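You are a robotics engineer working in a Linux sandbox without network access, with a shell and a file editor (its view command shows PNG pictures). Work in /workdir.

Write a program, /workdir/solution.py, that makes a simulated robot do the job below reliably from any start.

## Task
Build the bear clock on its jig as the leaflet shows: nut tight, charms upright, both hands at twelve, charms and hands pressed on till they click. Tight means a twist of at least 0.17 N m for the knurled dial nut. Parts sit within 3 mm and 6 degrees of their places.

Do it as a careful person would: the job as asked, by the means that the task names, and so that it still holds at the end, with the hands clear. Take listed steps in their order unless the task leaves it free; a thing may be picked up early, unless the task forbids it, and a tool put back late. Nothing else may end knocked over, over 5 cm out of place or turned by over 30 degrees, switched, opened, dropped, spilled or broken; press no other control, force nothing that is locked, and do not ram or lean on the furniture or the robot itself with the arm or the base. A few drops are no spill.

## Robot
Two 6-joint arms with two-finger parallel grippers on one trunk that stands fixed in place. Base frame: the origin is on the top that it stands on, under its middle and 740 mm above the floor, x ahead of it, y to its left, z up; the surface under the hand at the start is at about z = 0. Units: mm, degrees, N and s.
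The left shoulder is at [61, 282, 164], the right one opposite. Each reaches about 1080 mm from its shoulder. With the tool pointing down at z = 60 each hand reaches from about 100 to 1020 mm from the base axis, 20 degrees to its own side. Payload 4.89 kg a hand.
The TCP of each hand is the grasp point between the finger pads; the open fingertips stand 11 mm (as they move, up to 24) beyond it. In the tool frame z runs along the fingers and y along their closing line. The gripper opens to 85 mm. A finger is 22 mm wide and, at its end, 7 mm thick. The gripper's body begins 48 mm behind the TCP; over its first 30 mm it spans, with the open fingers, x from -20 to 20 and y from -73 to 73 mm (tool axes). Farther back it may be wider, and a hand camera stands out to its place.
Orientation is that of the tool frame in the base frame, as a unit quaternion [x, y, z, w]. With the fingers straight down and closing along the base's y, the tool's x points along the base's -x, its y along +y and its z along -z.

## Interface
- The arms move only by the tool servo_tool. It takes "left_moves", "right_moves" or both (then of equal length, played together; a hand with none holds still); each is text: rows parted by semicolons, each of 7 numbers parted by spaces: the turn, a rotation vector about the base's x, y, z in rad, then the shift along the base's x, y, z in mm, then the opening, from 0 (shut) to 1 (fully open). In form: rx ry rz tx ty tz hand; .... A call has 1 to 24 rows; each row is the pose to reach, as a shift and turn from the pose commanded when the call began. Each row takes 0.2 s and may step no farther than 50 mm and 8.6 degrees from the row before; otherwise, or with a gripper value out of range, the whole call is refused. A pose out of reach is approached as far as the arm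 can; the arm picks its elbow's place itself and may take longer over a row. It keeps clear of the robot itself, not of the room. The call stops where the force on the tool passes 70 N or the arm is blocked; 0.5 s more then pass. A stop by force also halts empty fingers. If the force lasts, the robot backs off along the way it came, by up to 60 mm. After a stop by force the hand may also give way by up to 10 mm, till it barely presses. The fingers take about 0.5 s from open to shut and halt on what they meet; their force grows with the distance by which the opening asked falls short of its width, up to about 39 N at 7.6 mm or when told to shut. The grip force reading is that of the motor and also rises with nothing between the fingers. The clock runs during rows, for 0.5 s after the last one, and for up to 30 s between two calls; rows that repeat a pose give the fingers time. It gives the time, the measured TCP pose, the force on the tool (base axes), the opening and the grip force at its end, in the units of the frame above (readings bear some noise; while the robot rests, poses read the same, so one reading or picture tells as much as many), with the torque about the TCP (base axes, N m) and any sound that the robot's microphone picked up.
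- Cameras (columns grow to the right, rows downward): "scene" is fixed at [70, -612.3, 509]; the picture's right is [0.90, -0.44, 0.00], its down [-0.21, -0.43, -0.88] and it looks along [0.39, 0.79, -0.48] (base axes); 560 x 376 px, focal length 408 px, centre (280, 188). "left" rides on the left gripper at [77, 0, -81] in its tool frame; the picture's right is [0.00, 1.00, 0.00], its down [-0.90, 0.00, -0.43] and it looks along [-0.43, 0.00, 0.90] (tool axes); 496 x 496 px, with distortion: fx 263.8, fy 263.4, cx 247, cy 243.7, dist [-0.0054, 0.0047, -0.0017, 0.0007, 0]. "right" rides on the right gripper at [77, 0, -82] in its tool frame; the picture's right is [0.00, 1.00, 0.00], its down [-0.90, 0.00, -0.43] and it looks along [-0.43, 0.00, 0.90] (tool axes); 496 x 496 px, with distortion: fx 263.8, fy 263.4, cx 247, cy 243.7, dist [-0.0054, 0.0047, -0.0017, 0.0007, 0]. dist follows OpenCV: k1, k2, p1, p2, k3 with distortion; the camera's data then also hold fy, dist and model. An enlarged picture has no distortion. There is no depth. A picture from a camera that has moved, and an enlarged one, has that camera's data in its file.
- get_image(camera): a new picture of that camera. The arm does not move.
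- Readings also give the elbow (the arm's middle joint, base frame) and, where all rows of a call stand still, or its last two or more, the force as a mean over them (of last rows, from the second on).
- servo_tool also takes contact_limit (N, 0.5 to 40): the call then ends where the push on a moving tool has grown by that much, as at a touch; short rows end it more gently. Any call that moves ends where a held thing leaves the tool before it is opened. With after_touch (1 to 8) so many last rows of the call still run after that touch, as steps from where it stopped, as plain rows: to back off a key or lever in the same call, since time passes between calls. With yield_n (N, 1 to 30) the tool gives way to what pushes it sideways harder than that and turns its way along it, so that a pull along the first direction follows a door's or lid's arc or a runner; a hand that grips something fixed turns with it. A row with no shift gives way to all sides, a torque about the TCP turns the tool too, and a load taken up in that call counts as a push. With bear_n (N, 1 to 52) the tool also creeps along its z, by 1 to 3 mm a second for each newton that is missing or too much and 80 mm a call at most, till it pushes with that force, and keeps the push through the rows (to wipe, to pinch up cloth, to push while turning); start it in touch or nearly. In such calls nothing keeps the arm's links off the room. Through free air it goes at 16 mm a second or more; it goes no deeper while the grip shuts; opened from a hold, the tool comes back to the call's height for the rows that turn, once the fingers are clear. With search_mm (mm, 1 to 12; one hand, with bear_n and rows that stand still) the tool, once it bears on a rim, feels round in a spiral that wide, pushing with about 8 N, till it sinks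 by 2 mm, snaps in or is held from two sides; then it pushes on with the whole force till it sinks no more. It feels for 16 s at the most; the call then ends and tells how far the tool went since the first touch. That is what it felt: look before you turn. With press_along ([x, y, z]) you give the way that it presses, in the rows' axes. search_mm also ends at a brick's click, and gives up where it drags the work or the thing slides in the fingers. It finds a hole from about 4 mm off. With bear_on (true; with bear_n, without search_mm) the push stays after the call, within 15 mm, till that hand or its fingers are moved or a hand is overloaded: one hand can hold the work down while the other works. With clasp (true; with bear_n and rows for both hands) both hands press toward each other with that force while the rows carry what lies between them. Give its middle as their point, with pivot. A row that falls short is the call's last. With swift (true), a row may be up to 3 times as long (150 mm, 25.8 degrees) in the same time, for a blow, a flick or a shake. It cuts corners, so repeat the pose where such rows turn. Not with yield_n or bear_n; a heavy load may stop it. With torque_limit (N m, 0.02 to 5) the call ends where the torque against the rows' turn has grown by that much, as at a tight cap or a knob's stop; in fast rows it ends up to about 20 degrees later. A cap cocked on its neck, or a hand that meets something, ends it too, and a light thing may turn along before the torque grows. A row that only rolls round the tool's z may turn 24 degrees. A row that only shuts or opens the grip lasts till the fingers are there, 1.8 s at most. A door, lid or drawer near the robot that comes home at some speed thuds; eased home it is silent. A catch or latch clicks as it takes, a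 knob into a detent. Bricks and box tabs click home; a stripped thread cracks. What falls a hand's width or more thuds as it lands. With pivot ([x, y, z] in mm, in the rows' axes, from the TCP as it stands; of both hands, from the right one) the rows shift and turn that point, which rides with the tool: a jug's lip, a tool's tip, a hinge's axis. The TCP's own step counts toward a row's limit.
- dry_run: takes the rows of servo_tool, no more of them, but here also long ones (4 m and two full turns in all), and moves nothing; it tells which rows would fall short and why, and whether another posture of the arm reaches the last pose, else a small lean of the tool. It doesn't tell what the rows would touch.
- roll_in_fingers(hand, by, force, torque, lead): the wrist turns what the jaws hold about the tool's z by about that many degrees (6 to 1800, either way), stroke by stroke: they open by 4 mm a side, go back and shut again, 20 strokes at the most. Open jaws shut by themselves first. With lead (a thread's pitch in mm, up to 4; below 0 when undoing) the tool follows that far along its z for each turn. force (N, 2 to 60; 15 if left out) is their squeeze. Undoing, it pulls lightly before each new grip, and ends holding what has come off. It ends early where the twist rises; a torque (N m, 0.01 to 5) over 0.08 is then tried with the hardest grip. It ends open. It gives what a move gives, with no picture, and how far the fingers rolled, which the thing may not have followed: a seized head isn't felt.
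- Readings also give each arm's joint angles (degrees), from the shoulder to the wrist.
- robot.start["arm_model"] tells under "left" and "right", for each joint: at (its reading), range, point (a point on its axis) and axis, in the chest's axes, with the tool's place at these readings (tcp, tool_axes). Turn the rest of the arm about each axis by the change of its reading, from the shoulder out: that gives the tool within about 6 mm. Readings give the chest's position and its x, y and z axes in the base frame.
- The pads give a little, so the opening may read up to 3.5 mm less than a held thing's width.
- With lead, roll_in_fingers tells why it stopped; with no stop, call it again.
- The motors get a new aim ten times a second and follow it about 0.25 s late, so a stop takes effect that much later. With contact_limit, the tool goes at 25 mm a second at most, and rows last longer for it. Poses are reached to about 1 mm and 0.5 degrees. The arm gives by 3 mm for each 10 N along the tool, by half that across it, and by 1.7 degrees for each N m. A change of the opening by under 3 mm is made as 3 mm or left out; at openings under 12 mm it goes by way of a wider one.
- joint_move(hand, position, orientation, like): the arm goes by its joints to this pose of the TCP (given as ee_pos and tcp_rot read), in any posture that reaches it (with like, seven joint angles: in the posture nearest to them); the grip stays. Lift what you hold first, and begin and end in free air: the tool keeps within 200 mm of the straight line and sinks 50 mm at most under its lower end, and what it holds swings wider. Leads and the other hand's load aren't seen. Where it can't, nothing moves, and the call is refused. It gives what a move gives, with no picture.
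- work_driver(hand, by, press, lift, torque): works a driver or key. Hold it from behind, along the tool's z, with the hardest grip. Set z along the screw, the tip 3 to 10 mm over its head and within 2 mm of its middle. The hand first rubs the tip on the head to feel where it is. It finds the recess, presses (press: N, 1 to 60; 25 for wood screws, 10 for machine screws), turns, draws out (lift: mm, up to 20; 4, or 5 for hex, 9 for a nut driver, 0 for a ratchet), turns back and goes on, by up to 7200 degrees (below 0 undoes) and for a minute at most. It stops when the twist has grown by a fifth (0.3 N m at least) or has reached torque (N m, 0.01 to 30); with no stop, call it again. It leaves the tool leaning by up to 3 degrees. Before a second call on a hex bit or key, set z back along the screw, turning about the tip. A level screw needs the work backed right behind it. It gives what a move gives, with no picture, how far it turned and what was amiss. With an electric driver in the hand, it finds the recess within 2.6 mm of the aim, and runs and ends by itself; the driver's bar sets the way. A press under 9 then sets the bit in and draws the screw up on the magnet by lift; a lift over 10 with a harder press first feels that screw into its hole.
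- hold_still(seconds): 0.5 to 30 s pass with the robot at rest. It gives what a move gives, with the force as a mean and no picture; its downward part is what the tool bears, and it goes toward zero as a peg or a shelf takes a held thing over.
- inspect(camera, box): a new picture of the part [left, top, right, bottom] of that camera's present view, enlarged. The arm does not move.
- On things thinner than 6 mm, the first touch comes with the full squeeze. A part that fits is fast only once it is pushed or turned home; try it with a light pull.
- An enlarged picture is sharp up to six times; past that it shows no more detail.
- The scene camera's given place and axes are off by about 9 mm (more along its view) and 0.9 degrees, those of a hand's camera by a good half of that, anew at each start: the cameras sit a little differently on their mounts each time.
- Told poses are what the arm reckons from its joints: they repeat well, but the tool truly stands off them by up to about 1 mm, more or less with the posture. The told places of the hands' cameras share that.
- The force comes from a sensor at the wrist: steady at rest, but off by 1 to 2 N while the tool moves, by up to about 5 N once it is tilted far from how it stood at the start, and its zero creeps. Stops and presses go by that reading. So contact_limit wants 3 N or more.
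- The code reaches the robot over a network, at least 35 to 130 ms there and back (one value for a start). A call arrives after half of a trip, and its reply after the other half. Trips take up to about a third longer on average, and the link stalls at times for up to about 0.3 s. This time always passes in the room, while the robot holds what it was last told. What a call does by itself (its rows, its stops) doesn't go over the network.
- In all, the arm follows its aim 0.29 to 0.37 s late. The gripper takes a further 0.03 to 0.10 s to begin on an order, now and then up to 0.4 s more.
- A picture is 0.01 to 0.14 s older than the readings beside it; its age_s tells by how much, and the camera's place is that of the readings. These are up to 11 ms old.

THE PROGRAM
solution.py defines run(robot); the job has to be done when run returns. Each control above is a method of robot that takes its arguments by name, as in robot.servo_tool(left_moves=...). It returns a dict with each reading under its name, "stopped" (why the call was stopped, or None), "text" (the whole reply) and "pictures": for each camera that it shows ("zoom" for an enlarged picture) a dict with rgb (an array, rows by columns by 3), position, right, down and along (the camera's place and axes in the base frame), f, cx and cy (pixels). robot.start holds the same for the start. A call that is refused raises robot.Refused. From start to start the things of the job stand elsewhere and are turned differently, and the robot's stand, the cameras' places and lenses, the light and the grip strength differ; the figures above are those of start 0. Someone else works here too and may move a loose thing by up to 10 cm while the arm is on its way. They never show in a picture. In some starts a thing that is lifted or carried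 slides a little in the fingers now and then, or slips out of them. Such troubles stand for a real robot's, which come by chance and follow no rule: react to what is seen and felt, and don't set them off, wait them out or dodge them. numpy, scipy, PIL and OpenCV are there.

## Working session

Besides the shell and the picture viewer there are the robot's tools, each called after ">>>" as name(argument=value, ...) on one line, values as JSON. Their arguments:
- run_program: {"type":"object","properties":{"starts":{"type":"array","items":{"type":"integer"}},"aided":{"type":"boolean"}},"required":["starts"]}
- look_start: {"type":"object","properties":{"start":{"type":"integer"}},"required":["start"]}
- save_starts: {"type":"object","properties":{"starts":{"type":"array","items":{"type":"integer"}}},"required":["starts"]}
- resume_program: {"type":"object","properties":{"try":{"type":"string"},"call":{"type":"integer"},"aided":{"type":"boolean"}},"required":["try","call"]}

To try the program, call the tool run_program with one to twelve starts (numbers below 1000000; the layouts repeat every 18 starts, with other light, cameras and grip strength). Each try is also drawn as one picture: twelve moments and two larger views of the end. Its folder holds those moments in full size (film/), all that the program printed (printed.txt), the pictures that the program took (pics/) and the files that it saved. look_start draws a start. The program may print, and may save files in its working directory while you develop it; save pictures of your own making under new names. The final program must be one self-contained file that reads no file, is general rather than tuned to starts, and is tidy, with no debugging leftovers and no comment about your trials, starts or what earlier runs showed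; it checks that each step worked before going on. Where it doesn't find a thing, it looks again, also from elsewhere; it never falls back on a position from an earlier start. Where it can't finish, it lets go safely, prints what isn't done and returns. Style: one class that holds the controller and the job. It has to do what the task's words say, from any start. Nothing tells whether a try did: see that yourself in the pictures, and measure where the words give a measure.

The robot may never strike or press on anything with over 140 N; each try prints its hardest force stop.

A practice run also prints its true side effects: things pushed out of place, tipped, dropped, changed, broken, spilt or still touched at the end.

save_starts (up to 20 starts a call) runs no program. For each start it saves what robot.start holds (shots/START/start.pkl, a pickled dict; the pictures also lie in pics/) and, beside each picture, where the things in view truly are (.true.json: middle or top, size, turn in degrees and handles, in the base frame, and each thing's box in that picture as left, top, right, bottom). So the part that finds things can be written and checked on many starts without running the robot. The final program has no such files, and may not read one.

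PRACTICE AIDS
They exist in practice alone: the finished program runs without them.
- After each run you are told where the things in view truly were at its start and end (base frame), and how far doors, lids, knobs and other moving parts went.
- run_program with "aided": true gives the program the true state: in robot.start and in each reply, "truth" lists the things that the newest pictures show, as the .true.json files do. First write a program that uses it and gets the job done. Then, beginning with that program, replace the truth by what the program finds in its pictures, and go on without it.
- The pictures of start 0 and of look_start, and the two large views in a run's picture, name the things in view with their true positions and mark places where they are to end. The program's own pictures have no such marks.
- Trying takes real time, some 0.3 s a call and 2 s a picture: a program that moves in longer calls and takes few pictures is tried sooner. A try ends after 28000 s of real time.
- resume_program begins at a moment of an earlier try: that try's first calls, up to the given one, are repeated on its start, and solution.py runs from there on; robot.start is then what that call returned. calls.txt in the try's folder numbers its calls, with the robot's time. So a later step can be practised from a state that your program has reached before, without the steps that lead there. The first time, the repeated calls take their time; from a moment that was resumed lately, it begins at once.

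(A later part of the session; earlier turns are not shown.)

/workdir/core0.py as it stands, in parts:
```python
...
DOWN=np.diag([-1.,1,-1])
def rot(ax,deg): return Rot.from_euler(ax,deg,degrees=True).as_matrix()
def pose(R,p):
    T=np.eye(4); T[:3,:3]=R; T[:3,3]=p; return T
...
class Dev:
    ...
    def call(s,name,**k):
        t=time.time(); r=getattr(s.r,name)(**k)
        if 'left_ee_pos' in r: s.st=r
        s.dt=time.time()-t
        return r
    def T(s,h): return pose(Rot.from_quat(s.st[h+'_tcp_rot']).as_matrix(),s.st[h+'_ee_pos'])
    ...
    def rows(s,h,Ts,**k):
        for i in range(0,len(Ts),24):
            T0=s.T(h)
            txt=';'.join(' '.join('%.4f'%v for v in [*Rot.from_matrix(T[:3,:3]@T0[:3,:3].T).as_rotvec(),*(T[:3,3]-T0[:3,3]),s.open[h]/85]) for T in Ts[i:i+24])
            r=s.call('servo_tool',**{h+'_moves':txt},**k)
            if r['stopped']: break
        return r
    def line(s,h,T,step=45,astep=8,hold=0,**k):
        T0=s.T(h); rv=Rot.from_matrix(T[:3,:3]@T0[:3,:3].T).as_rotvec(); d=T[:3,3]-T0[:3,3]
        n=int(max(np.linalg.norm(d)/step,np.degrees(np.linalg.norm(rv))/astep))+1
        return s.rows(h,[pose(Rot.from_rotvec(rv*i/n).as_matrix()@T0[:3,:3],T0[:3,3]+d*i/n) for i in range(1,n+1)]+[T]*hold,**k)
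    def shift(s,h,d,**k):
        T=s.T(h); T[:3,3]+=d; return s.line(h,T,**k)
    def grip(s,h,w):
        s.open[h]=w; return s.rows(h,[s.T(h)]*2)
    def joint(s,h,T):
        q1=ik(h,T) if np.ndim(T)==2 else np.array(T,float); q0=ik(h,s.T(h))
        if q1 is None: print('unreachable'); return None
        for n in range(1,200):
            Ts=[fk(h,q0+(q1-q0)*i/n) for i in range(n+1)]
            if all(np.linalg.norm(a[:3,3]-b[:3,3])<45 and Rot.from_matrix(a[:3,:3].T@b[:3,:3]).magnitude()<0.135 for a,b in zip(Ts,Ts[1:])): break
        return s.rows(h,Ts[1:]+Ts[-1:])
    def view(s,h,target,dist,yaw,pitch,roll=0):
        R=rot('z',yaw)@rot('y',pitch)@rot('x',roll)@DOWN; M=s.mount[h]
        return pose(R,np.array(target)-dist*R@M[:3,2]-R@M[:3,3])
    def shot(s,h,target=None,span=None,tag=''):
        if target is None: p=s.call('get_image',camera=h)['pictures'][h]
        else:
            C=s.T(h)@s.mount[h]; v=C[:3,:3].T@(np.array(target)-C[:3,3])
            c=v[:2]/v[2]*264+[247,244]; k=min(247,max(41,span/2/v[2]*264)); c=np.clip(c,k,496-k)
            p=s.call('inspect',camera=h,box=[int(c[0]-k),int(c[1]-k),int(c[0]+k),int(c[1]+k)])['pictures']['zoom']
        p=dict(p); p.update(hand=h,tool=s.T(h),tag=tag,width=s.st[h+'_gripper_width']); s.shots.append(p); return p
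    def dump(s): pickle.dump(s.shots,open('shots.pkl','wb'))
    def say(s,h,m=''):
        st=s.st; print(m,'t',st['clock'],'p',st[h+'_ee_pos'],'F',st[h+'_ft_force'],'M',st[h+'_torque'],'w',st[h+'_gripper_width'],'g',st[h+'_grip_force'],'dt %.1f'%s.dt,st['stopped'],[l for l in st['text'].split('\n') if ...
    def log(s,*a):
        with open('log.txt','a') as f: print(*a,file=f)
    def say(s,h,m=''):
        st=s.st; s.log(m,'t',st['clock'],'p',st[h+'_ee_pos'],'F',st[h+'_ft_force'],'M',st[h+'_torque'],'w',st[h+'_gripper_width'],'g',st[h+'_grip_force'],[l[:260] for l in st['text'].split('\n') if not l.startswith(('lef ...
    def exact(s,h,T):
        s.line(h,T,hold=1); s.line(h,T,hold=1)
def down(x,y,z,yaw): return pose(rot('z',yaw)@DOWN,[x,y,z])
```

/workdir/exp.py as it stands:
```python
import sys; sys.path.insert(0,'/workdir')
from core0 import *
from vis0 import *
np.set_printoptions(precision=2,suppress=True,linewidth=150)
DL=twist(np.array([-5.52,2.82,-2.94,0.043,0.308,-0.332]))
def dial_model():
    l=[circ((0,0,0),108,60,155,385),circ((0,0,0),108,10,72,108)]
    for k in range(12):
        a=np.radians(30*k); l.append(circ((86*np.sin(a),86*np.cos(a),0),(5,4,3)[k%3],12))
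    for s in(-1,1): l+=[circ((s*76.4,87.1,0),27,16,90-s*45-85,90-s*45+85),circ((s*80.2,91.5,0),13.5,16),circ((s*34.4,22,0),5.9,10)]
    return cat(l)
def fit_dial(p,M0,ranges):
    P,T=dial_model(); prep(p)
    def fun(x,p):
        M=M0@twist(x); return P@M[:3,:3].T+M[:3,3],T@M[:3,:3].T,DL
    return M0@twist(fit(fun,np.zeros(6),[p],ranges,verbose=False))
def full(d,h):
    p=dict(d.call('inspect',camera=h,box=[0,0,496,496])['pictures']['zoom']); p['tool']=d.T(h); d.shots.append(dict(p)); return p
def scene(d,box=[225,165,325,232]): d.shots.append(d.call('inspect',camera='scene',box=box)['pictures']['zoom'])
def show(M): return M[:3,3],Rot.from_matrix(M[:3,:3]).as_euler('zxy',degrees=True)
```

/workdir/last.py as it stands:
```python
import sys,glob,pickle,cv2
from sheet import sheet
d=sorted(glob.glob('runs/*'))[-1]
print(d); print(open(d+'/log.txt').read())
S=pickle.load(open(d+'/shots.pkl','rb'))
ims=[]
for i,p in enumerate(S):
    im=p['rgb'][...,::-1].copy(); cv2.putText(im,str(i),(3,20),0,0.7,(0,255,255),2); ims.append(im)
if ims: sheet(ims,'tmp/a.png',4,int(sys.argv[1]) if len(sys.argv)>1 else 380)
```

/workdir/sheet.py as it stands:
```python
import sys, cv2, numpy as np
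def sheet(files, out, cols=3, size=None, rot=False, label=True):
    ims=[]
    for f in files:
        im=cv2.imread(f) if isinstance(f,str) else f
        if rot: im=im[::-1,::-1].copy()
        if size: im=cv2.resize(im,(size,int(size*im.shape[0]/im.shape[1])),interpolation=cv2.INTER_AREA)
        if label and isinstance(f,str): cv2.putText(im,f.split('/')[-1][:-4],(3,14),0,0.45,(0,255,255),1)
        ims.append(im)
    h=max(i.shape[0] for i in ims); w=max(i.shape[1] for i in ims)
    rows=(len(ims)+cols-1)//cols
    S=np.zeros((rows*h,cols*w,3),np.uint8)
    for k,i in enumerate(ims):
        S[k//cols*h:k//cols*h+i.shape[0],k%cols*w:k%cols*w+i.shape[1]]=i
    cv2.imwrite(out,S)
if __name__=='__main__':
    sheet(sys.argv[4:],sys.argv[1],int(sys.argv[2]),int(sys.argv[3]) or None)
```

View /workdir/tmp/a.png

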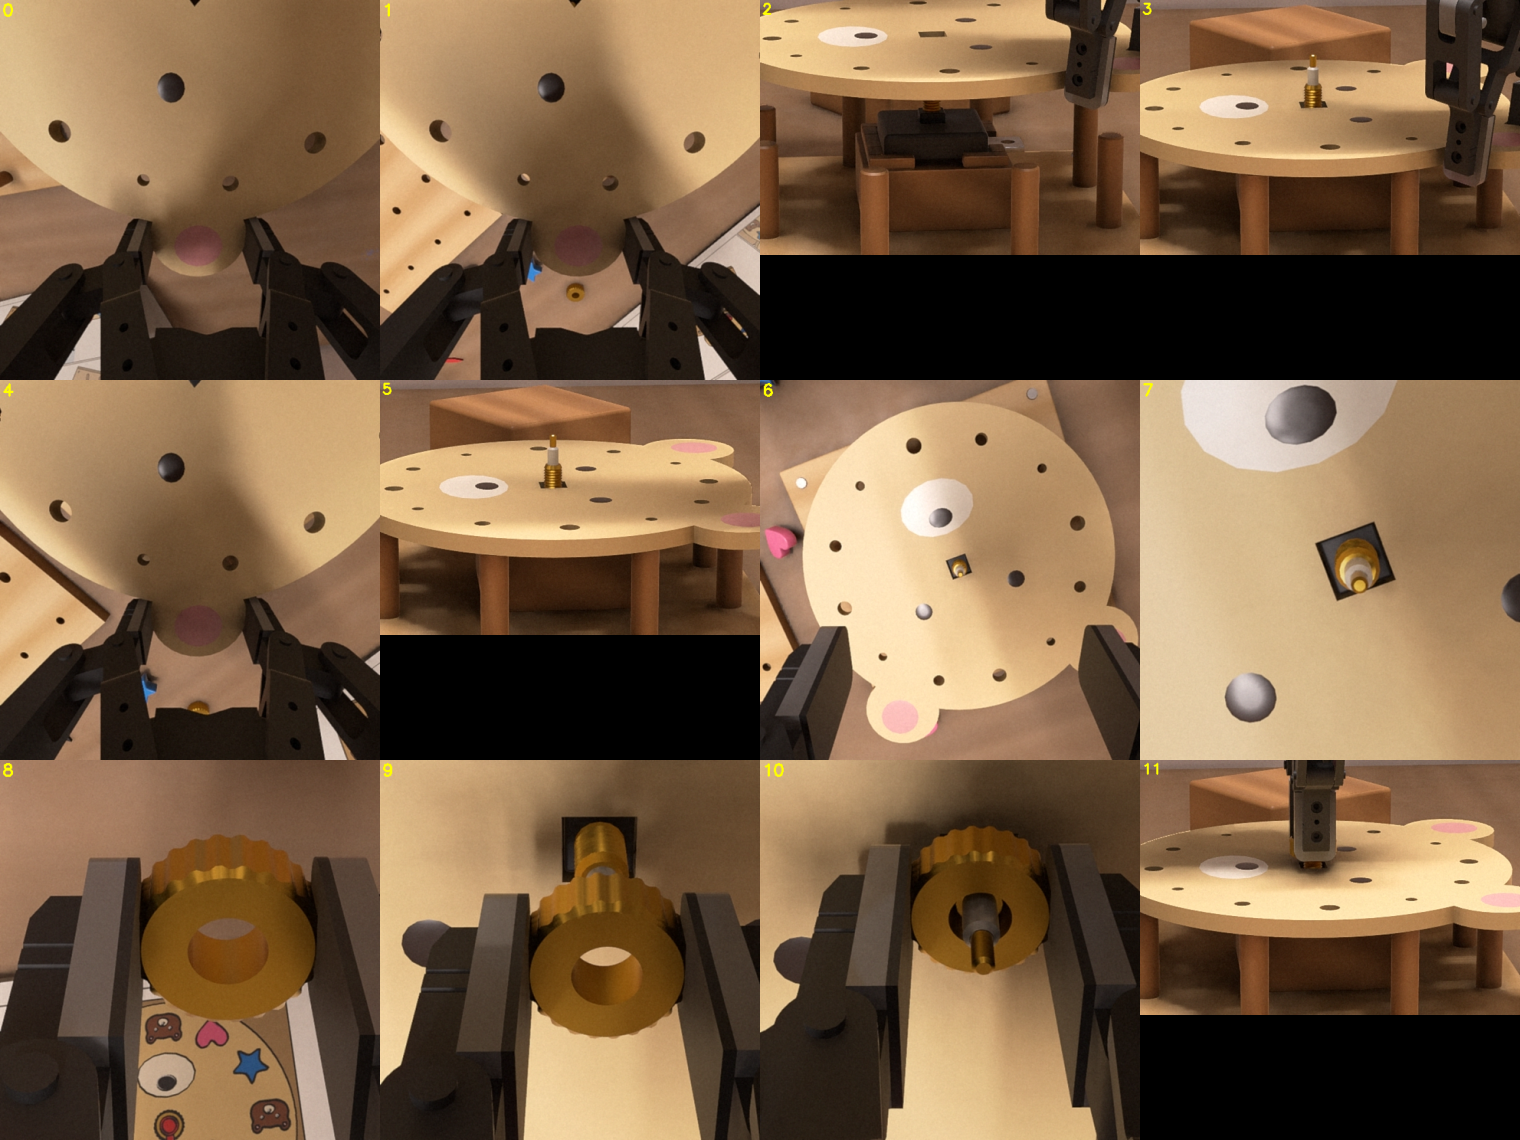

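```bash
cd /workdir; tail -3 runs/010_start12/calls.txt | cut -c1-200; cat > solution.py <<'E'
exec(open('/workdir/exp.py').read())
def run(robot):
    d=Dev(robot); h='left'; d.open[h]=0
    try:
        c=d.T(h)[:2,3]
        for i in range(3):
            r=d.call('roll_in_fingers',hand=h,by=720,force=15,torque=0.25,lead=1.5); d.say(h,'roll'); d.log(r['text'][-600:]); d.shot(h,(*c,85),60)
    finally: d.dump()
E
```

```text
74 111.5 s servo_tool
75 111.6 s inspect
76 111.7 s inspect
```

>>> resume_program(try="010_start12", call=76)

```text
start 12: the program ran to its end; ended at 266 s after 6 calls; force stops 0; side effects: none; picture: runs/011_start12/film.png
truly, at the start (base frame, mm): clock movement middle [488.0, 357.0, 27.0], turned -62.0 degrees; bear dial middle [313.0, 624.0, 65.0], turned -59.0 degrees; knurled dial nut middle [519.0, 176.0, 5.0], turned -1.0 degrees; pegged bear middle [84.0, 201.0, 9.0], turned 77.0 degrees; pegged bear middle [230.0, 113.0, 16.0], turned -85.0 degrees; pegged bear middle [191.0, 10.0, 10.0], turned 103.0 degrees; pegged bear middle [230.0, -77.0, 9.0], turned -86.0 degrees; pegged heart middle [398.0, 92.0, 9.0], turned -59.0 degrees; pegged heart middle [442.0, 274.0, 9.0], turned 52.0 degrees; pegged heart middle [242.0, 227.0, 9.0], turned -68.0 degrees; pegged heart middle [53.0, 92.0, 9.0], turned -176.0 degrees; pegged star middle [116.0, 264.0, 9.0], turned 85.0 degrees; pegged star middle [490.0, 76.0, 9.0], turned -35.0 degrees; pegged star middle [445.0, 160.0, 9.0], turned 175.0 degrees; pegged star middle [165.0, 73.0, 9.0], turned -142.0 degrees; hour hand middle [424.0, 28.0, 5.0], turned -89.0 degrees
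truly, at the end (base frame, mm): clock movement middle [316.0, 360.0, 73.0], turned -91.0 degrees; bear dial middle [309.0, 359.0, 67.0], turned -90.0 degrees; knurled dial nut middle [305.0, 360.0, 76.0], turned 3.0 degrees; pegged bear middle [84.0, 201.0, 9.0], turned 77.0 degrees; pegged bear middle [230.0, 113.0, 16.0], turned -85.0 degrees; pegged bear middle [191.0, 10.0, 10.0], turned 103.0 degrees; pegged bear middle [230.0, -77.0, 9.0], turned -86.0 degrees; pegged heart middle [398.0, 92.0, 9.0], turned -59.0 degrees; pegged heart middle [442.0, 274.0, 9.0], turned 52.0 degrees; pegged heart middle [242.0, 227.0, 9.0], turned -68.0 degrees; pegged heart middle [53.0, 92.0, 9.0], turned -176.0 degrees; pegged star middle [116.0, 264.0, 9.0], turned 85.0 degrees; pegged star middle [490.0, 76.0, 9.0], turned -35.0 degrees; pegged star middle [445.0, 160.0, 9.0], turned 175.0 degrees; pegged star middle [165.0, 73.0, 9.0], turned -142.0 degrees; hour hand middle [424.0, 28.0, 5.0], turned -89.0 degrees
```

```bash
cd /workdir; python3 last.py
```

```text
runs/011_start12
roll t 162.3 p [304.8, 359.1, 99.9] F [-0.4, 0.2, 0.4] M [-0.04, -0.05, 0.01] w 37.6 g 0.0 ['fingers rolled: 720.0', 'strokes: 6'] ['fingers rolled', 'strokes']
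er_width: 37.6
left_grip_force: 0.0
left_joint angles: [-18.3, -34.2, 0.0, 150.5, 116.6, 89.8, -18.7]
left_elbow: [-164.1, 337.9, 515.9]
right_ee_pos: [399.7, -99.9, 299.7]
right_tcp_rot: [-0.5, 0.866, -0.001, -0.001]
right_ft_force: [0.0, 0.6, 0.0]
right_mean force: [0.07, 0.76, -0.16]
right_torque: [-0.09, 0.01, -0.01]
right_gripper_width: 85.2
right_grip_force: 0.0
right_joint angles: [26.7, -5.5, 0.0, 102.1, 96.4, 90.1, -33.3]
right_elbow: [20.1, -432.1, 587.0]
chest position: [0.0, 0.0, 164.0]
chest axes: [[1.0, 0.0, 0.0], [0.0, 1.0, 0.0], [0.0, 0.0, 1.0]]
fingers rolled: 720.0
strokes: 6
roll t 213.3 p [304.9, 359.0, 97.2] F [0.3, -0.2, 0.7] M [0.02, 0.04, -0.01] w 37.6 g 0.0 ['fingers rolled: 720.0', 'strokes: 6'] ['fingers rolled', 'strokes']
r_width: 37.6
left_grip_force: 0.0
left_joint angles: [-18.8, -33.8, 0.0, 150.7, 116.7, 89.3, -18.9]
left_elbow: [-162.1, 337.1, 516.9]
right_ee_pos: [399.7, -99.9, 299.7]
right_tcp_rot: [-0.5, 0.866, -0.001, -0.001]
right_ft_force: [0.3, 0.9, -0.4]
right_mean force: [0.09, 0.73, -0.06]
right_torque: [-0.13, 0.03, -0.01]
right_gripper_width: 85.2
right_grip_force: 0.0
right_joint angles: [26.7, -5.5, 0.0, 102.1, 96.4, 90.1, -33.3]
right_elbow: [20.1, -432.1, 587.0]
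chest position: [0.0, 0.0, 164.0]
chest axes: [[1.0, 0.0, 0.0], [0.0, 1.0, 0.0], [0.0, 0.0, 1.0]]
fingers rolled: 720.0
strokes: 6
roll t 265.9 p [305.2, 359.5, 95.3] F [0.5, -0.1, 0.2] M [0.01, 0.07, -0.01] w 37.6 g 0.0 ['fingers rolled: 720.0', 'strokes: 6'] ['fingers rolled', 'strokes']
r_width: 37.6
left_grip_force: 0.0
left_joint angles: [-19.0, -33.6, 0.0, 151.0, 117.2, 89.3, -18.8]
left_elbow: [-159.9, 336.9, 518.1]
right_ee_pos: [399.8, -99.9, 299.7]
right_tcp_rot: [-0.5, 0.866, -0.001, -0.001]
right_ft_force: [0.3, 0.7, -0.4]
right_mean force: [0.19, 0.79, -0.02]
right_torque: [-0.09, 0.04, -0.01]
right_gripper_width: 85.2
right_grip_force: 0.0
right_joint angles: [26.7, -5.5, 0.0, 102.1, 96.4, 90.1, -33.3]
right_elbow: [20.1, -432.1, 587.0]
chest position: [0.0, 0.0, 164.0]
chest axes: [[1.0, 0.0, 0.0], [0.0, 1.0, 0.0], [0.0, 0.0, 1.0]]
fingers rolled: 720.0
strokes: 6
```

```bash
cd /workdir; tail -1 runs/011_start12/calls.txt | cut -c1-200; cat > solution.py <<'E'
exec(open('/workdir/exp.py').read())
def run(robot):
    d=Dev(robot); h='left'; d.open[h]=38
    try:
        c=d.T(h)[:2,3]
        d.shift(h,[0,0,20]); d.exact(h,down(304.1,358.8,97.8,0)); d.shot(h,(*c,80),60)
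        for i in range(2):
            r=d.call('roll_in_fingers',hand=h,by=720,force=15,torque=0.25,lead=1.0); d.say(h,'roll'); d.shot(h,(*c,85),60)
            if r['fingers rolled']<700: break
    finally: d.dump()
E
```

```text
82 266.1 s inspect
```

>>> resume_program(try="011_start12", call=82)

```text
start 12: the program ran to its end; ended at 284 s after 6 calls; force stops 0; side effects: none; picture: runs/012_start12/film.png
truly, at the start (base frame, mm): clock movement middle [488.0, 357.0, 27.0], turned -62.0 degrees; bear dial middle [313.0, 624.0, 65.0], turned -59.0 degrees; knurled dial nut middle [519.0, 176.0, 5.0], turned -1.0 degrees; pegged bear middle [84.0, 201.0, 9.0], turned 77.0 degrees; pegged bear middle [230.0, 113.0, 16.0], turned -85.0 degrees; pegged bear middle [191.0, 10.0, 10.0], turned 103.0 degrees; pegged bear middle [230.0, -77.0, 9.0], turned -86.0 degrees; pegged heart middle [398.0, 92.0, 9.0], turned -59.0 degrees; pegged heart middle [442.0, 274.0, 9.0], turned 52.0 degrees; pegged heart middle [242.0, 227.0, 9.0], turned -68.0 degrees; pegged heart middle [53.0, 92.0, 9.0], turned -176.0 degrees; pegged star middle [116.0, 264.0, 9.0], turned 85.0 degrees; pegged star middle [490.0, 76.0, 9.0], turned -35.0 degrees; pegged star middle [445.0, 160.0, 9.0], turned 175.0 degrees; pegged star middle [165.0, 73.0, 9.0], turned -142.0 degrees; hour hand middle [424.0, 28.0, 5.0], turned -89.0 degrees
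truly, at the end (base frame, mm): clock movement middle [316.0, 360.0, 73.0], turned -89.0 degrees; bear dial middle [308.0, 360.0, 67.0], turned -89.0 degrees; knurled dial nut middle [305.0, 360.0, 76.0], turned -25.0 degrees; pegged bear middle [84.0, 201.0, 9.0], turned 77.0 degrees; pegged bear middle [230.0, 113.0, 16.0], turned -85.0 degrees; pegged bear middle [191.0, 10.0, 10.0], turned 103.0 degrees; pegged bear middle [230.0, -77.0, 9.0], turned -86.0 degrees; pegged heart middle [398.0, 92.0, 9.0], turned -59.0 degrees; pegged heart middle [442.0, 274.0, 9.0], turned 52.0 degrees; pegged heart middle [242.0, 227.0, 9.0], turned -68.0 degrees; pegged heart middle [53.0, 92.0, 9.0], turned -176.0 degrees; pegged star middle [116.0, 264.0, 9.0], turned 85.0 degrees; pegged star middle [490.0, 76.0, 9.0], turned -35.0 degrees; pegged star middle [445.0, 160.0, 9.0], turned 175.0 degrees; pegged star middle [165.0, 73.0, 9.0], turned -142.0 degrees; hour hand middle [424.0, 28.0, 5.0], turned -89.0 degrees
```

```bash
cd /workdir; python3 last.py
```

```text
runs/012_start12
roll t 284.1 p [304.4, 359.1, 97.8] F [0.8, 0.1, 0.8] M [-0.02, 0.11, 0.0] w 37.2 g 0.1 ['fingers rolled: 31.0', 'strokes: 2', 'stopped: the twist at the wrist rose to the torque asked for'] ['fingers rolled', 'strokes']
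```

```bash
cd /workdir; tail -1 runs/012_start12/calls.txt | cut -c1-200; cat > solution.py <<'E'
exec(open('/workdir/exp.py').read())
def run(robot):
    d=Dev(robot); h='left'; d.open[h]=42
    D=pose(rot('z',-89.32),[304.08,358.76,71.3])
    try:
        d.shift(h,[0,0,70])
        for name,(x,y,yaw),g,off,k in [('star',(444.24,160.61,31.81),0,1.5,2),('heart',(397.23,90.71,-58.62),0,0,1),('bear',(229.08,-77.92,-85),0,0,12)]:
            O=pose(rot('z',yaw),[x,y,0]); G=pose(rot('z',g)@DOWN,[0,off,8.5+23.6])
            up=lambda T,z:pose(np.eye(3),[0,0,z])@T
            d.open[h]=42; d.joint(h,up(O@G,140)); d.exact(h,up(O@G,25)); d.shot(h,(x,y,12),60); d.line(h,O@G,step=10,hold=2)
            d.grip(h,0); d.say(h,name); d.shift(h,[0,0,130]); d.shot(h,(d.T(h)@[0,0,20,1])[:3],60)
            H=D@pose(np.eye(3),[86*np.sin(k*np.pi/6),86*np.cos(k*np.pi/6),0])
            d.joint(h,up(H@G,60)); d.exact(h,up(H@G,4)); d.say(h,'hover'); d.shot(h,H[:3,3]+[0,0,10],60)
            d.line(h,up(H@G,-10),step=2,contact_limit=4); d.say(h,'touch')
            for i in range(8):
                r=d.shift(h,[0,0,-1.5-0.3*d.st[h+'_ft_force'][2]],hold=2); d.say(h,'push')
                if r[h+'_ft_force'][2]>30: break
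            d.shot(h,H[:3,3]+[0,0,10],60)
            d.grip(h,40); d.shift(h,[0,0,70]); d.shot(h,H[:3,3]+[0,0,10],60)
    finally: d.dump()
E
```

```text
88 284.2 s inspect
```

>>> resume_program(try="012_start12", call=88)

```text
start 12: the program ran to its end; ended at 370 s after 68 calls; force stops 1, the hardest at 70 N; side effects: none; picture: runs/013_start12/film.png
truly, at the start (base frame, mm): clock movement middle [488.0, 357.0, 27.0], turned -62.0 degrees; bear dial middle [313.0, 624.0, 65.0], turned -59.0 degrees; knurled dial nut middle [519.0, 176.0, 5.0], turned -1.0 degrees; pegged bear middle [84.0, 201.0, 9.0], turned 77.0 degrees; pegged bear middle [230.0, 113.0, 16.0], turned -85.0 degrees; pegged bear middle [191.0, 10.0, 10.0], turned 103.0 degrees; pegged bear middle [230.0, -77.0, 9.0], turned -86.0 degrees; pegged heart middle [398.0, 92.0, 9.0], turned -59.0 degrees; pegged heart middle [442.0, 274.0, 9.0], turned 52.0 degrees; pegged heart middle [242.0, 227.0, 9.0], turned -68.0 degrees; pegged heart middle [53.0, 92.0, 9.0], turned -176.0 degrees; pegged star middle [116.0, 264.0, 9.0], turned 85.0 degrees; pegged star middle [490.0, 76.0, 9.0], turned -35.0 degrees; pegged star middle [445.0, 160.0, 9.0], turned 175.0 degrees; pegged star middle [165.0, 73.0, 9.0], turned -142.0 degrees; hour hand middle [424.0, 28.0, 5.0], turned -89.0 degrees
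truly, at the end (base frame, mm): clock movement middle [316.0, 360.0, 73.0], turned -90.0 degrees; bear dial middle [308.0, 359.0, 67.0], turned -89.0 degrees; knurled dial nut middle [305.0, 360.0, 76.0], turned -26.0 degrees; pegged bear middle [84.0, 201.0, 9.0], turned 77.0 degrees; pegged bear middle [232.0, 113.0, 16.0], turned -85.0 degrees; pegged bear middle [191.0, 8.0, 9.0], turned 102.0 degrees; pegged bear middle [392.0, 361.0, 73.0], turned -90.0 degrees; pegged heart middle [379.0, 317.0, 73.0], turned -89.0 degrees; pegged heart middle [442.0, 274.0, 9.0], turned 52.0 degrees; pegged heart middle [242.0, 227.0, 9.0], turned -68.0 degrees; pegged heart middle [53.0, 92.0, 9.0], turned -176.0 degrees; pegged star middle [116.0, 264.0, 9.0], turned 85.0 degrees; pegged star middle [490.0, 76.0, 9.0], turned -35.0 degrees; pegged star middle [348.0, 287.0, 74.0], turned 46.0 degrees; pegged star middle [165.0, 73.0, 9.0], turned -142.0 degrees; hour hand middle [424.0, 28.0, 5.0], turned -89.0 degrees
```

```bash
cd /workdir; python3 last.py | cut -c1-250
```

```text
runs/013_start12
star t 293.6 p [442.6, 162.6, 32.2] F [-0.1, -0.1, 0.8] M [0.01, 0.0, 0.01] w 29.2 g 39.7 [] []
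hover t 301.6 p [349.6, 284.5, 107.9] F [0.8, 0.1, 0.9] M [-0.03, 0.11, 0.01] w 29.2 g 39.9 [] []
touch t 303.4 p [349.8, 284.4, 103.2] F [1.2, 0.0, 1.9] M [-0.01, 0.15, 0.01] w 29.2 g 40.0 ["stopped in row 5 (left hand): the force on the tool changed by as much as was asked; the commanded pose now lies on the row's line, as far along as the tool
push t 304.7 p [349.8, 284.4, 103.2] F [-0.4, 0.4, 7.3] M [-0.05, 0.22, 0.01] w 29.2 g 40.4 [] []
push t 306.1 p [350.0, 284.4, 103.2] F [-3.3, 0.5, 18.9] M [-0.02, 0.39, 0.0] w 29.2 g 39.7 [] []
push t 307.4 p [350.6, 284.3, 101.5] F [-7.3, 1.1, 33.8] M [-0.07, 0.47, -0.01] w 29.2 g 39.6 [] []
heart t 318.9 p [397.5, 90.2, 34.9] F [-0.3, 1.8, 6.1] M [-0.1, 0.14, 0.01] w 24.4 g 39.7 [] []
hover t 325.0 p [379.5, 316.8, 107.3] F [0.3, 0.8, 0.9] M [-0.12, 0.05, 0.02] w 24.4 g 40.0 [] []
touch t 326.5 p [379.3, 317.0, 104.9] F [0.2, 0.0, 0.5] M [0.0, 0.02, 0.0] w 24.4 g 40.0 ["stopped in row 4 (left hand): the force on the tool changed by as much as was asked; the commanded pose now lies on the row's line, as far along as the tool go
push t 327.8 p [379.1, 316.1, 104.1] F [0.6, 0.1, 1.0] M [0.03, 0.07, 0.01] w 24.4 g 39.9 [] []
push t 329.2 p [378.9, 316.1, 101.6] F [0.5, 0.2, 0.5] M [-0.02, 0.11, 0.01] w 24.4 g 39.8 [] []
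push t 330.5 p [378.9, 316.0, 100.3] F [0.7, 0.5, 2.6] M [-0.03, 0.13, 0.01] w 24.4 g 39.6 [] []
push t 331.8 p [378.9, 316.0, 100.2] F [-0.2, 0.5, 6.1] M [-0.04, 0.16, 0.0] w 24.4 g 39.2 [] []
push t 333.2 p [378.7, 316.3, 99.1] F [-2.8, 0.4, 15.0] M [-0.07, 0.15, 0.0] w 24.4 g 39.6 ['heard: snap'] ['heard']
push t 334.5 p [378.8, 316.3, 99.0] F [-6.5, 0.4, 29.2] M [-0.11, 0.38, 0.05] w 24.4 g 39.7 [] []
push t 335.7 p [379.2, 316.4, 94.5] F [1.9, 0.3, 3.0] M [0.0, 0.14, 0.0] w 24.4 g 40.0 ['heard: pop', 'stops so far: 1, the hardest at 70 N', 'stopped in row 3 (left hand): the force on the tool passed its limit at 70 N (the readings are from after t
push t 337.0 p [379.1, 316.4, 94.5] F [-0.8, 0.1, 10.6] M [-0.02, 0.21, 0.01] w 24.4 g 39.5 ['stops so far: 1, the hardest at 70 N'] ['stops so far']
bear t 349.8 p [229.7, -78.0, 31.9] F [0.8, 0.1, 1.7] M [-0.02, 0.11, 0.0] w 25.6 g 40.0 ['stops so far: 1, the hardest at 70 N'] ['stops so far']
hover t 357.4 p [390.8, 359.3, 107.6] F [0.8, 0.2, 1.4] M [-0.04, 0.1, 0.01] w 25.6 g 39.5 ['stops so far: 1, the hardest at 70 N'] ['stops so far']
touch t 359.2 p [390.2, 359.5, 103.2] F [1.8, -0.3, 1.5] M [0.05, 0.13, 0.01] w 25.6 g 39.9 ['stops so far: 1, the hardest at 70 N', "stopped in row 5 (left hand): the force on the tool changed by as much as was asked; the commanded pose now lies on 
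push t 360.6 p [390.6, 359.5, 102.7] F [2.0, -0.5, 5.0] M [0.05, 0.15, 0.0] w 25.6 g 39.8 ['stops so far: 1, the hardest at 70 N'] ['stops so far']
push t 361.9 p [391.0, 359.6, 102.4] F [1.3, -1.6, 11.8] M [0.04, 0.12, 0.0] w 25.6 g 39.7 ['stops so far: 1, the hardest at 70 N'] ['stops so far']
push t 363.3 p [391.2, 359.3, 95.9] F [2.7, 0.5, 9.6] M [-0.36, -0.04, 0.02] w 25.6 g 39.5 ['heard: snap', 'stops so far: 1, the hardest at 70 N'] ['heard', 'stops so far']
push t 364.6 p [391.3, 359.3, 95.9] F [-0.9, -0.1, 21.6] M [-0.35, 0.1, 0.02] w 25.6 g 39.7 ['stops so far: 1, the hardest at 70 N'] ['stops so far']
push t 366.0 p [391.4, 359.0, 94.6] F [-5.7, -2.2, 41.1] M [-0.19, 0.33, 0.03] w 25.6 g 39.7 ['stops so far: 1, the hardest at 70 N'] ['stops so far']
```

View /workdir/tmp/a.png

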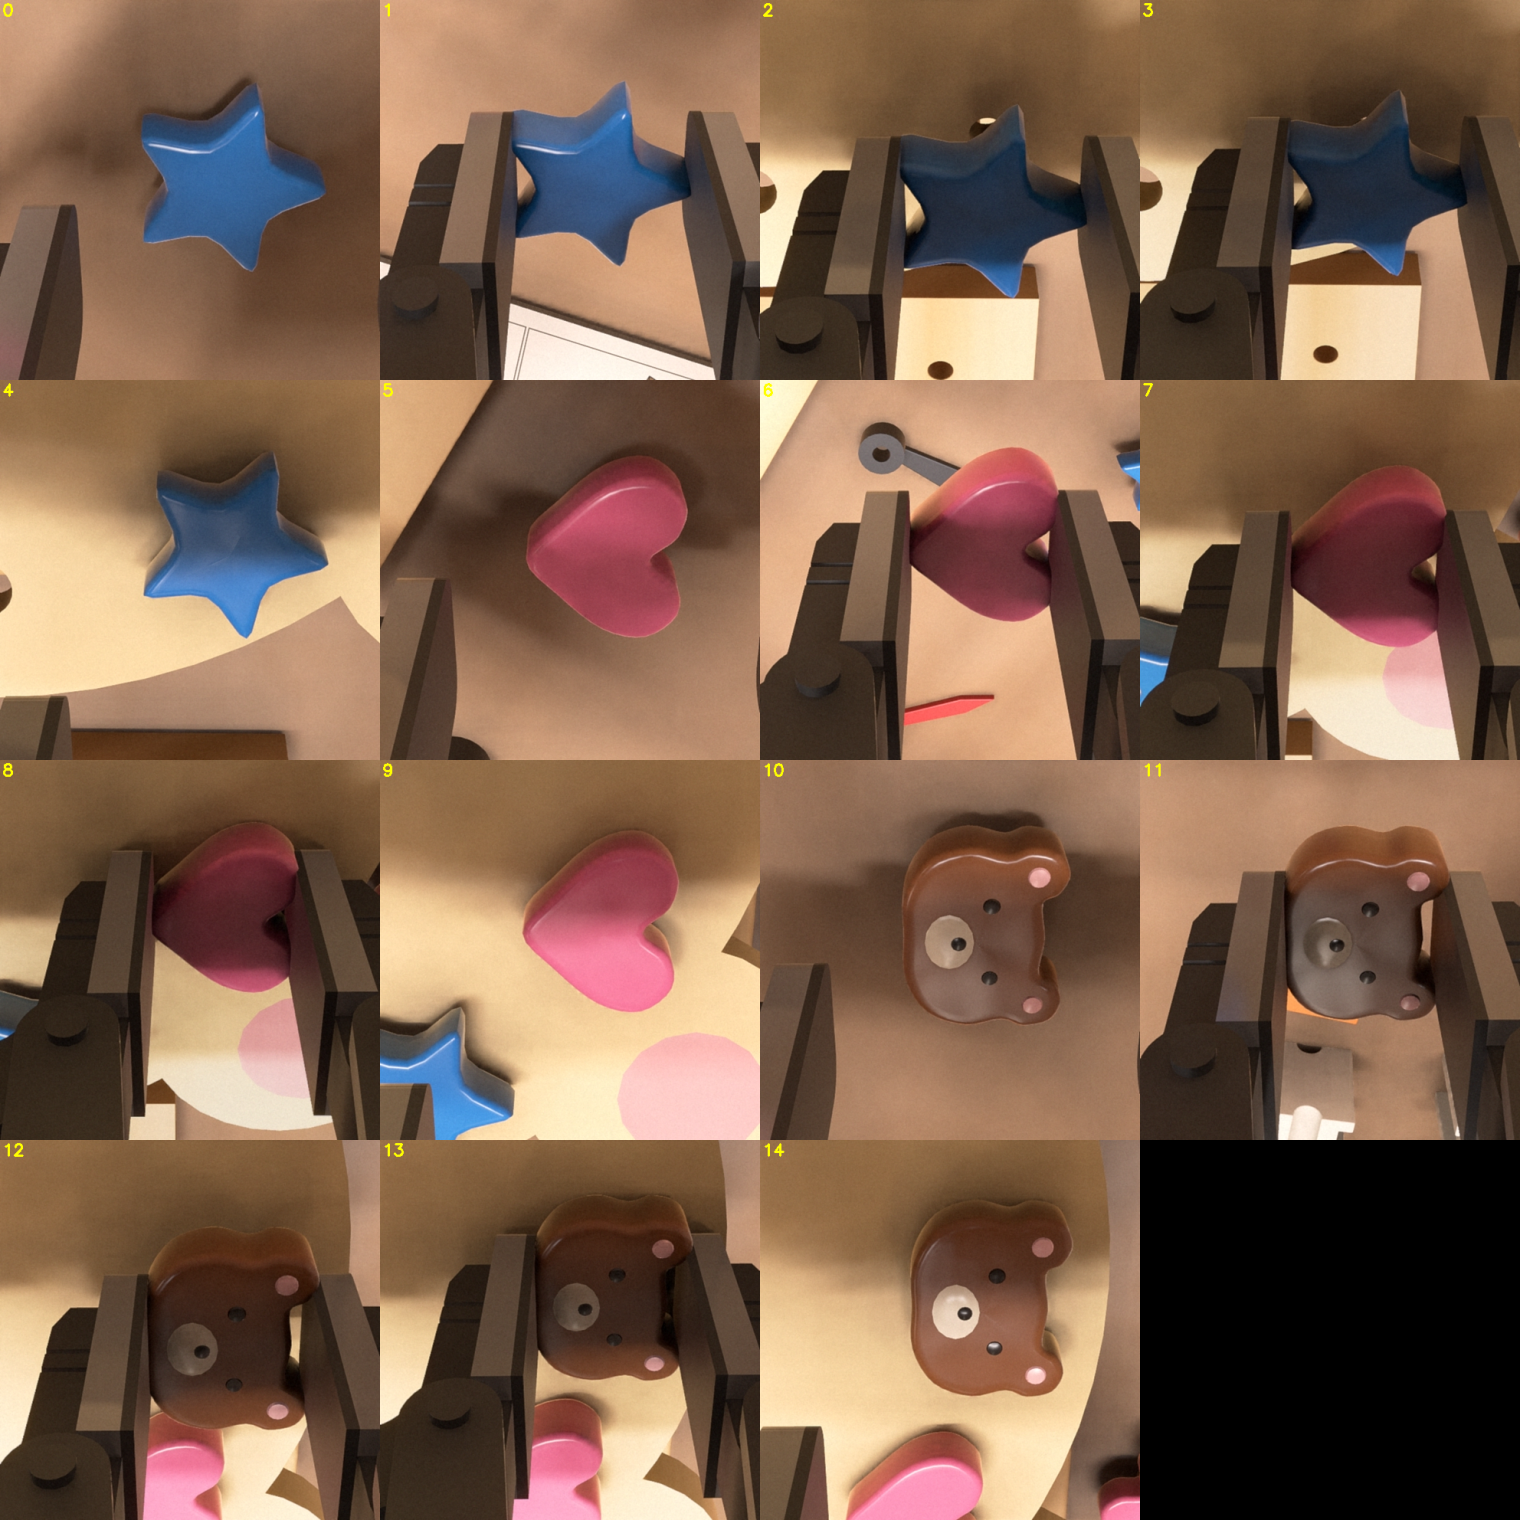

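```bash
cd /workdir; sed -n 86,104p runs/013_start12/calls.txt | cut -c1-200; cat > solution.py <<'E'
exec(open('/workdir/exp.py').read())
def run(robot):
    d=Dev(robot); h='left'; d.open[h]=0
    D=pose(rot('z',-89.32),[304.08,358.76,71.3]); k=2; G=pose(DOWN,[0,1.5,8.5+23.6])
    up=lambda T,z:pose(np.eye(3),[0,0,z])@T
    H=D@pose(np.eye(3),[86*np.sin(k*np.pi/6),86*np.cos(k*np.pi/6),0])
    try:
        for dx,dy in [(0,0),(-.5,0),(-1,0),(0,.5),(0,-.5),(-.5,.5),(-.5,-.5),(.5,0)]:
            T=pose(np.eye(3),[dx,dy,0])@H@G
            d.exact(h,up(T,1.5)); p0=d.st[h+'_ee_pos']
            d.line(h,up(T,-3.5),step=1,contact_limit=3,hold=1); d.log(dx,dy,p0,d.st[h+'_ee_pos'],d.st[h+'_ft_force'],bool(d.st['stopped']),d.st.get('heard'))
            d.shift(h,[0,0,6])
        T=pose(np.eye(3),[1,1,0])@H@G
        d.exact(h,up(T,1.5))
        d.rows(h,[d.T(h)]*2,bear_n=20,search_mm=3); d.say(h,'search'); d.shot(h,H[:3,3]+[0,0,10],60)
        d.grip(h,40); d.say(h,'open'); d.shift(h,[0,0,70]); d.shot(h,H[:3,3]+[0,0,10],60)
    finally: d.dump()
E
```

```text
86 269.4 s inspect
87 284.1 s roll_in_fingers
88 284.2 s inspect
89 285.3 s servo_tool
90 287.7 s servo_tool
91 289.2 s servo_tool
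92 290.4 s servo_tool
93 290.5 s inspect
94 292.2 s servo_tool
95 293.6 s servo_tool
96 294.9 s servo_tool
97 295.0 s inspect
98 299.1 s servo_tool
99 300.5 s servo_tool
100 301.6 s servo_tool
101 301.7 s inspect
102 303.4 s servo_tool
103 304.7 s servo_tool
104 306.1 s servo_tool
```

>>> resume_program(try="013_start12", call=101)

```text
start 12: the program ran to its end; ended at 354 s after 39 calls; force stops 0; side effects: none; picture: runs/014_start12/film.png
truly, at the start (base frame, mm): clock movement middle [488.0, 357.0, 27.0], turned -62.0 degrees; bear dial middle [313.0, 624.0, 65.0], turned -59.0 degrees; knurled dial nut middle [519.0, 176.0, 5.0], turned -1.0 degrees; pegged bear middle [84.0, 201.0, 9.0], turned 77.0 degrees; pegged bear middle [230.0, 113.0, 16.0], turned -85.0 degrees; pegged bear middle [191.0, 10.0, 10.0], turned 103.0 degrees; pegged bear middle [230.0, -77.0, 9.0], turned -86.0 degrees; pegged heart middle [398.0, 92.0, 9.0], turned -59.0 degrees; pegged heart middle [442.0, 274.0, 9.0], turned 52.0 degrees; pegged heart middle [242.0, 227.0, 9.0], turned -68.0 degrees; pegged heart middle [53.0, 92.0, 9.0], turned -176.0 degrees; pegged star middle [116.0, 264.0, 9.0], turned 85.0 degrees; pegged star middle [490.0, 76.0, 9.0], turned -35.0 degrees; pegged star middle [445.0, 160.0, 9.0], turned 175.0 degrees; pegged star middle [165.0, 73.0, 9.0], turned -142.0 degrees; hour hand middle [424.0, 28.0, 5.0], turned -89.0 degrees
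truly, at the end (base frame, mm): clock movement middle [316.0, 360.0, 73.0], turned -92.0 degrees; bear dial middle [308.0, 360.0, 67.0], turned -91.0 degrees; knurled dial nut middle [305.0, 360.0, 76.0], turned -28.0 degrees; pegged bear middle [84.0, 201.0, 9.0], turned 77.0 degrees; pegged bear middle [230.0, 113.0, 16.0], turned -85.0 degrees; pegged bear middle [191.0, 10.0, 10.0], turned 103.0 degrees; pegged bear middle [230.0, -77.0, 9.0], turned -86.0 degrees; pegged heart middle [398.0, 92.0, 9.0], turned -59.0 degrees; pegged heart middle [442.0, 274.0, 9.0], turned 52.0 degrees; pegged heart middle [242.0, 227.0, 9.0], turned -68.0 degrees; pegged heart middle [53.0, 92.0, 9.0], turned -176.0 degrees; pegged star middle [116.0, 264.0, 9.0], turned 85.0 degrees; pegged star middle [490.0, 76.0, 9.0], turned -35.0 degrees; pegged star middle [346.0, 286.0, 73.0], turned 54.0 degrees; pegged star middle [165.0, 73.0, 9.0], turned -142.0 degrees; hour hand middle [424.0, 28.0, 5.0], turned -89.0 degrees
```

```bash
cd /workdir; python3 last.py | cut -c1-650
```

```text
runs/014_start12
0 0 [349.6, 284.5, 104.6] [350.1, 284.8, 103.0] [0.4, 1.4, 1.0] True None
-0.5 0 [349.1, 284.8, 105.3] [349.3, 284.7, 103.1] [0.8, -0.1, 0.8] True None
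-1 0 [348.0, 284.8, 104.7] [348.5, 284.9, 103.2] [0.9, 0.5, 1.6] True None
0 0.5 [349.9, 284.9, 105.0] [349.2, 285.0, 103.2] [0.6, 0.4, 1.1] True None
0 -0.5 [350.1, 284.8, 104.9] [349.5, 284.7, 103.3] [1.9, 0.1, 1.1] True None
-0.5 0.5 [348.9, 284.9, 104.6] [349.1, 286.1, 103.4] [0.7, 0.0, 0.9] True None
-0.5 -0.5 [349.3, 284.6, 104.9] [349.4, 284.4, 103.2] [0.1, -0.2, 1.4] True None
0.5 0 [350.0, 284.4, 105.4] [349.6, 285.2, 103.3] [0.9, 0.3, 1.0] True None
search t 350.9 p [348.3, 285.2, 96.1] F [0.4, 1.4, 2.0] M [-0.17, 0.13, 0.02] w 29.2 g 40.0 ['the left tool went since the first touch: [-2.3, -1.4, -1.1]', 'heard: snap', 'stopped in row 2 (left hand): it sank and bears again, or is held from two sides; the commanded pose is now the measured one'] ['the left tool went since the first touch', 'heard']
open t 352.3 p [348.2, 285.2, 96.0] F [0.3, 0.3, 1.5] M [-0.05, 0.05, 0.0] w 40.0 g 0.0 [] []
```

```bash
cd /workdir; tail -1 runs/014_start12/calls.txt | cut -c1-200; cat > solution.py <<'E'
exec(open('/workdir/exp.py').read())
def run(robot):
    d=Dev(robot); h='left'; d.open[h]=30
    up=lambda T,z:pose(np.eye(3),[0,0,z])@T
    try:
        for yaw in(-20,40,-80):
            d.joint(h,d.view(h,[304,358,70],270,yaw,20)); p=d.shot(h,[304,358,70],260); D=fit_dial(dict(p),pose(rot('z',-90),[303.85,358.39,71]),[10,6,4,2]); d.log('dial',show(D))
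        c=D[:2,3]
        O=pose(rot('z',-88.12),[401.85,26.62,0]); G=pose(rot('z',180)@DOWN,[0,0,25.5]); G=pose(rot('z',90)@DOWN,[0,0,25.5])
        d.joint(h,up(O@G,140)); d.exact(h,up(O@G,25)); d.shot(h,O[:3,3],90); d.line(h,O@G,step=10,hold=2)
        d.grip(h,0); d.say(h,'hour'); d.shift(h,[0,0,130]); d.shot(h,(d.T(h)@[0,0,20,1])[:3],90)
        H=pose(rot('z',-91),[*c,101]); d.joint(h,up(H@G,30)); d.exact(h,H@G); d.shot(h,(*c,95),60)
        d.line(h,up(H@G,-25),step=2,contact_limit=4); d.say(h,'touch'); d.shot(h,(*c,90),60)
        d.line(h,up(H@G,-25),step=1,contact_limit=20); d.say(h,'press'); d.shot(h,(*c,90),60); scene(d)
        d.grip(h,30); d.shift(h,[0,0,70]); d.shot(h,(*c,90),100); scene(d)
        x=np.array([477-0.8,-82-0.5,0])
        for yaw,pitch in((0,25),(60,-10),(-60,-10),(48,-20)):
            d.joint(h,d.view(h,x,200,yaw,pitch)); d.shot(h,x,100)
    finally: d.dump()
E
```

```text
140 353.5 s inspect
```

>>> resume_program(try="014_start12", call=140)

```text
start 12: the program ran to its end; ended at 396 s after 35 calls; force stops 0; side effects: none; picture: runs/015_start12/film.png
truly, at the start (base frame, mm): clock movement middle [488.0, 357.0, 27.0], turned -62.0 degrees; bear dial middle [313.0, 624.0, 65.0], turned -59.0 degrees; knurled dial nut middle [519.0, 176.0, 5.0], turned -1.0 degrees; pegged bear middle [84.0, 201.0, 9.0], turned 77.0 degrees; pegged bear middle [230.0, 113.0, 16.0], turned -85.0 degrees; pegged bear middle [191.0, 10.0, 10.0], turned 103.0 degrees; pegged bear middle [230.0, -77.0, 9.0], turned -86.0 degrees; pegged heart middle [398.0, 92.0, 9.0], turned -59.0 degrees; pegged heart middle [442.0, 274.0, 9.0], turned 52.0 degrees; pegged heart middle [242.0, 227.0, 9.0], turned -68.0 degrees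; pegged heart middle [53.0, 92.0, 9.0], turned -176.0 degrees; pegged star middle [116.0, 264.0, 9.0], turned 85.0 degrees; pegged star middle [490.0, 76.0, 9.0], turned -35.0 degrees; pegged star middle [445.0, 160.0, 9.0], turned 175.0 degrees; pegged star middle [165.0, 73.0, 9.0], turned -142.0 degrees; hour hand middle [424.0, 28.0, 5.0], turned -89.0 degrees
truly, at the end (base frame, mm): clock movement middle [316.0, 359.0, 73.0], turned -90.0 degrees; bear dial middle [309.0, 359.0, 67.0], turned -89.0 degrees; knurled dial nut middle [305.0, 359.0, 76.0], turned -26.0 degrees; pegged bear middle [84.0, 201.0, 9.0], turned 77.0 degrees; pegged bear middle [230.0, 113.0, 16.0], turned -85.0 degrees; pegged bear middle [191.0, 10.0, 10.0], turned 103.0 degrees; pegged bear middle [230.0, -77.0, 9.0], turned -86.0 degrees; pegged heart middle [398.0, 92.0, 9.0], turned -59.0 degrees; pegged heart middle [442.0, 274.0, 9.0], turned 52.0 degrees; pegged heart middle [242.0, 227.0, 9.0], turned -68.0 degrees; pegged heart middle [53.0, 92.0, 9.0], turned -176.0 degrees; pegged star middle [116.0, 264.0, 9.0], turned 85.0 degrees; pegged star middle [490.0, 76.0, 9.0], turned -35.0 degrees; pegged star middle [348.0, 286.0, 73.0], turned 54.0 degrees; pegged star middle [165.0, 73.0, 9.0], turned -142.0 degrees; hour hand middle [326.0, 359.0, 87.0], turned -91.0 degrees
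```

```bash
cd /workdir; python3 last.py | cut -c1-450
```

```text
runs/015_start12
dial (array([304.07, 357.98,  71.4 ]), array([-88.32,  -0.1 ,   0.04]))
dial (array([304.5 , 357.8 ,  71.56]), array([-88.3 ,  -0.05,  -0.01]))
dial (array([304.23, 357.82,  71.13]), array([-88.3 ,  -0.03,   0.07]))
hour t 369.1 p [402.3, 26.5, 25.6] F [1.0, 0.7, 1.1] M [-0.12, 0.13, 0.01] w 16.0 g 39.4 [] []
touch t 378.1 p [304.4, 358.1, 117.5] F [0.7, 1.0, 2.2] M [-0.06, 0.08, 0.02] w 16.0 g 40.0 ["stopped in row 7 (left hand): the force on the tool changed by as much as was asked; the commanded pose now lies on the row's line, as far along as the tool got"] []
press t 382.6 p [304.3, 358.8, 108.7] F [1.2, 0.9, 1.8] M [-0.01, 0.14, 0.02] w 16.0 g 39.7 ['heard: snap', "stopped in row 17 (left hand): the force on the tool changed by as much as was asked; the commanded pose now lies on the row's line, as far along as the tool got"] ['heard']
```

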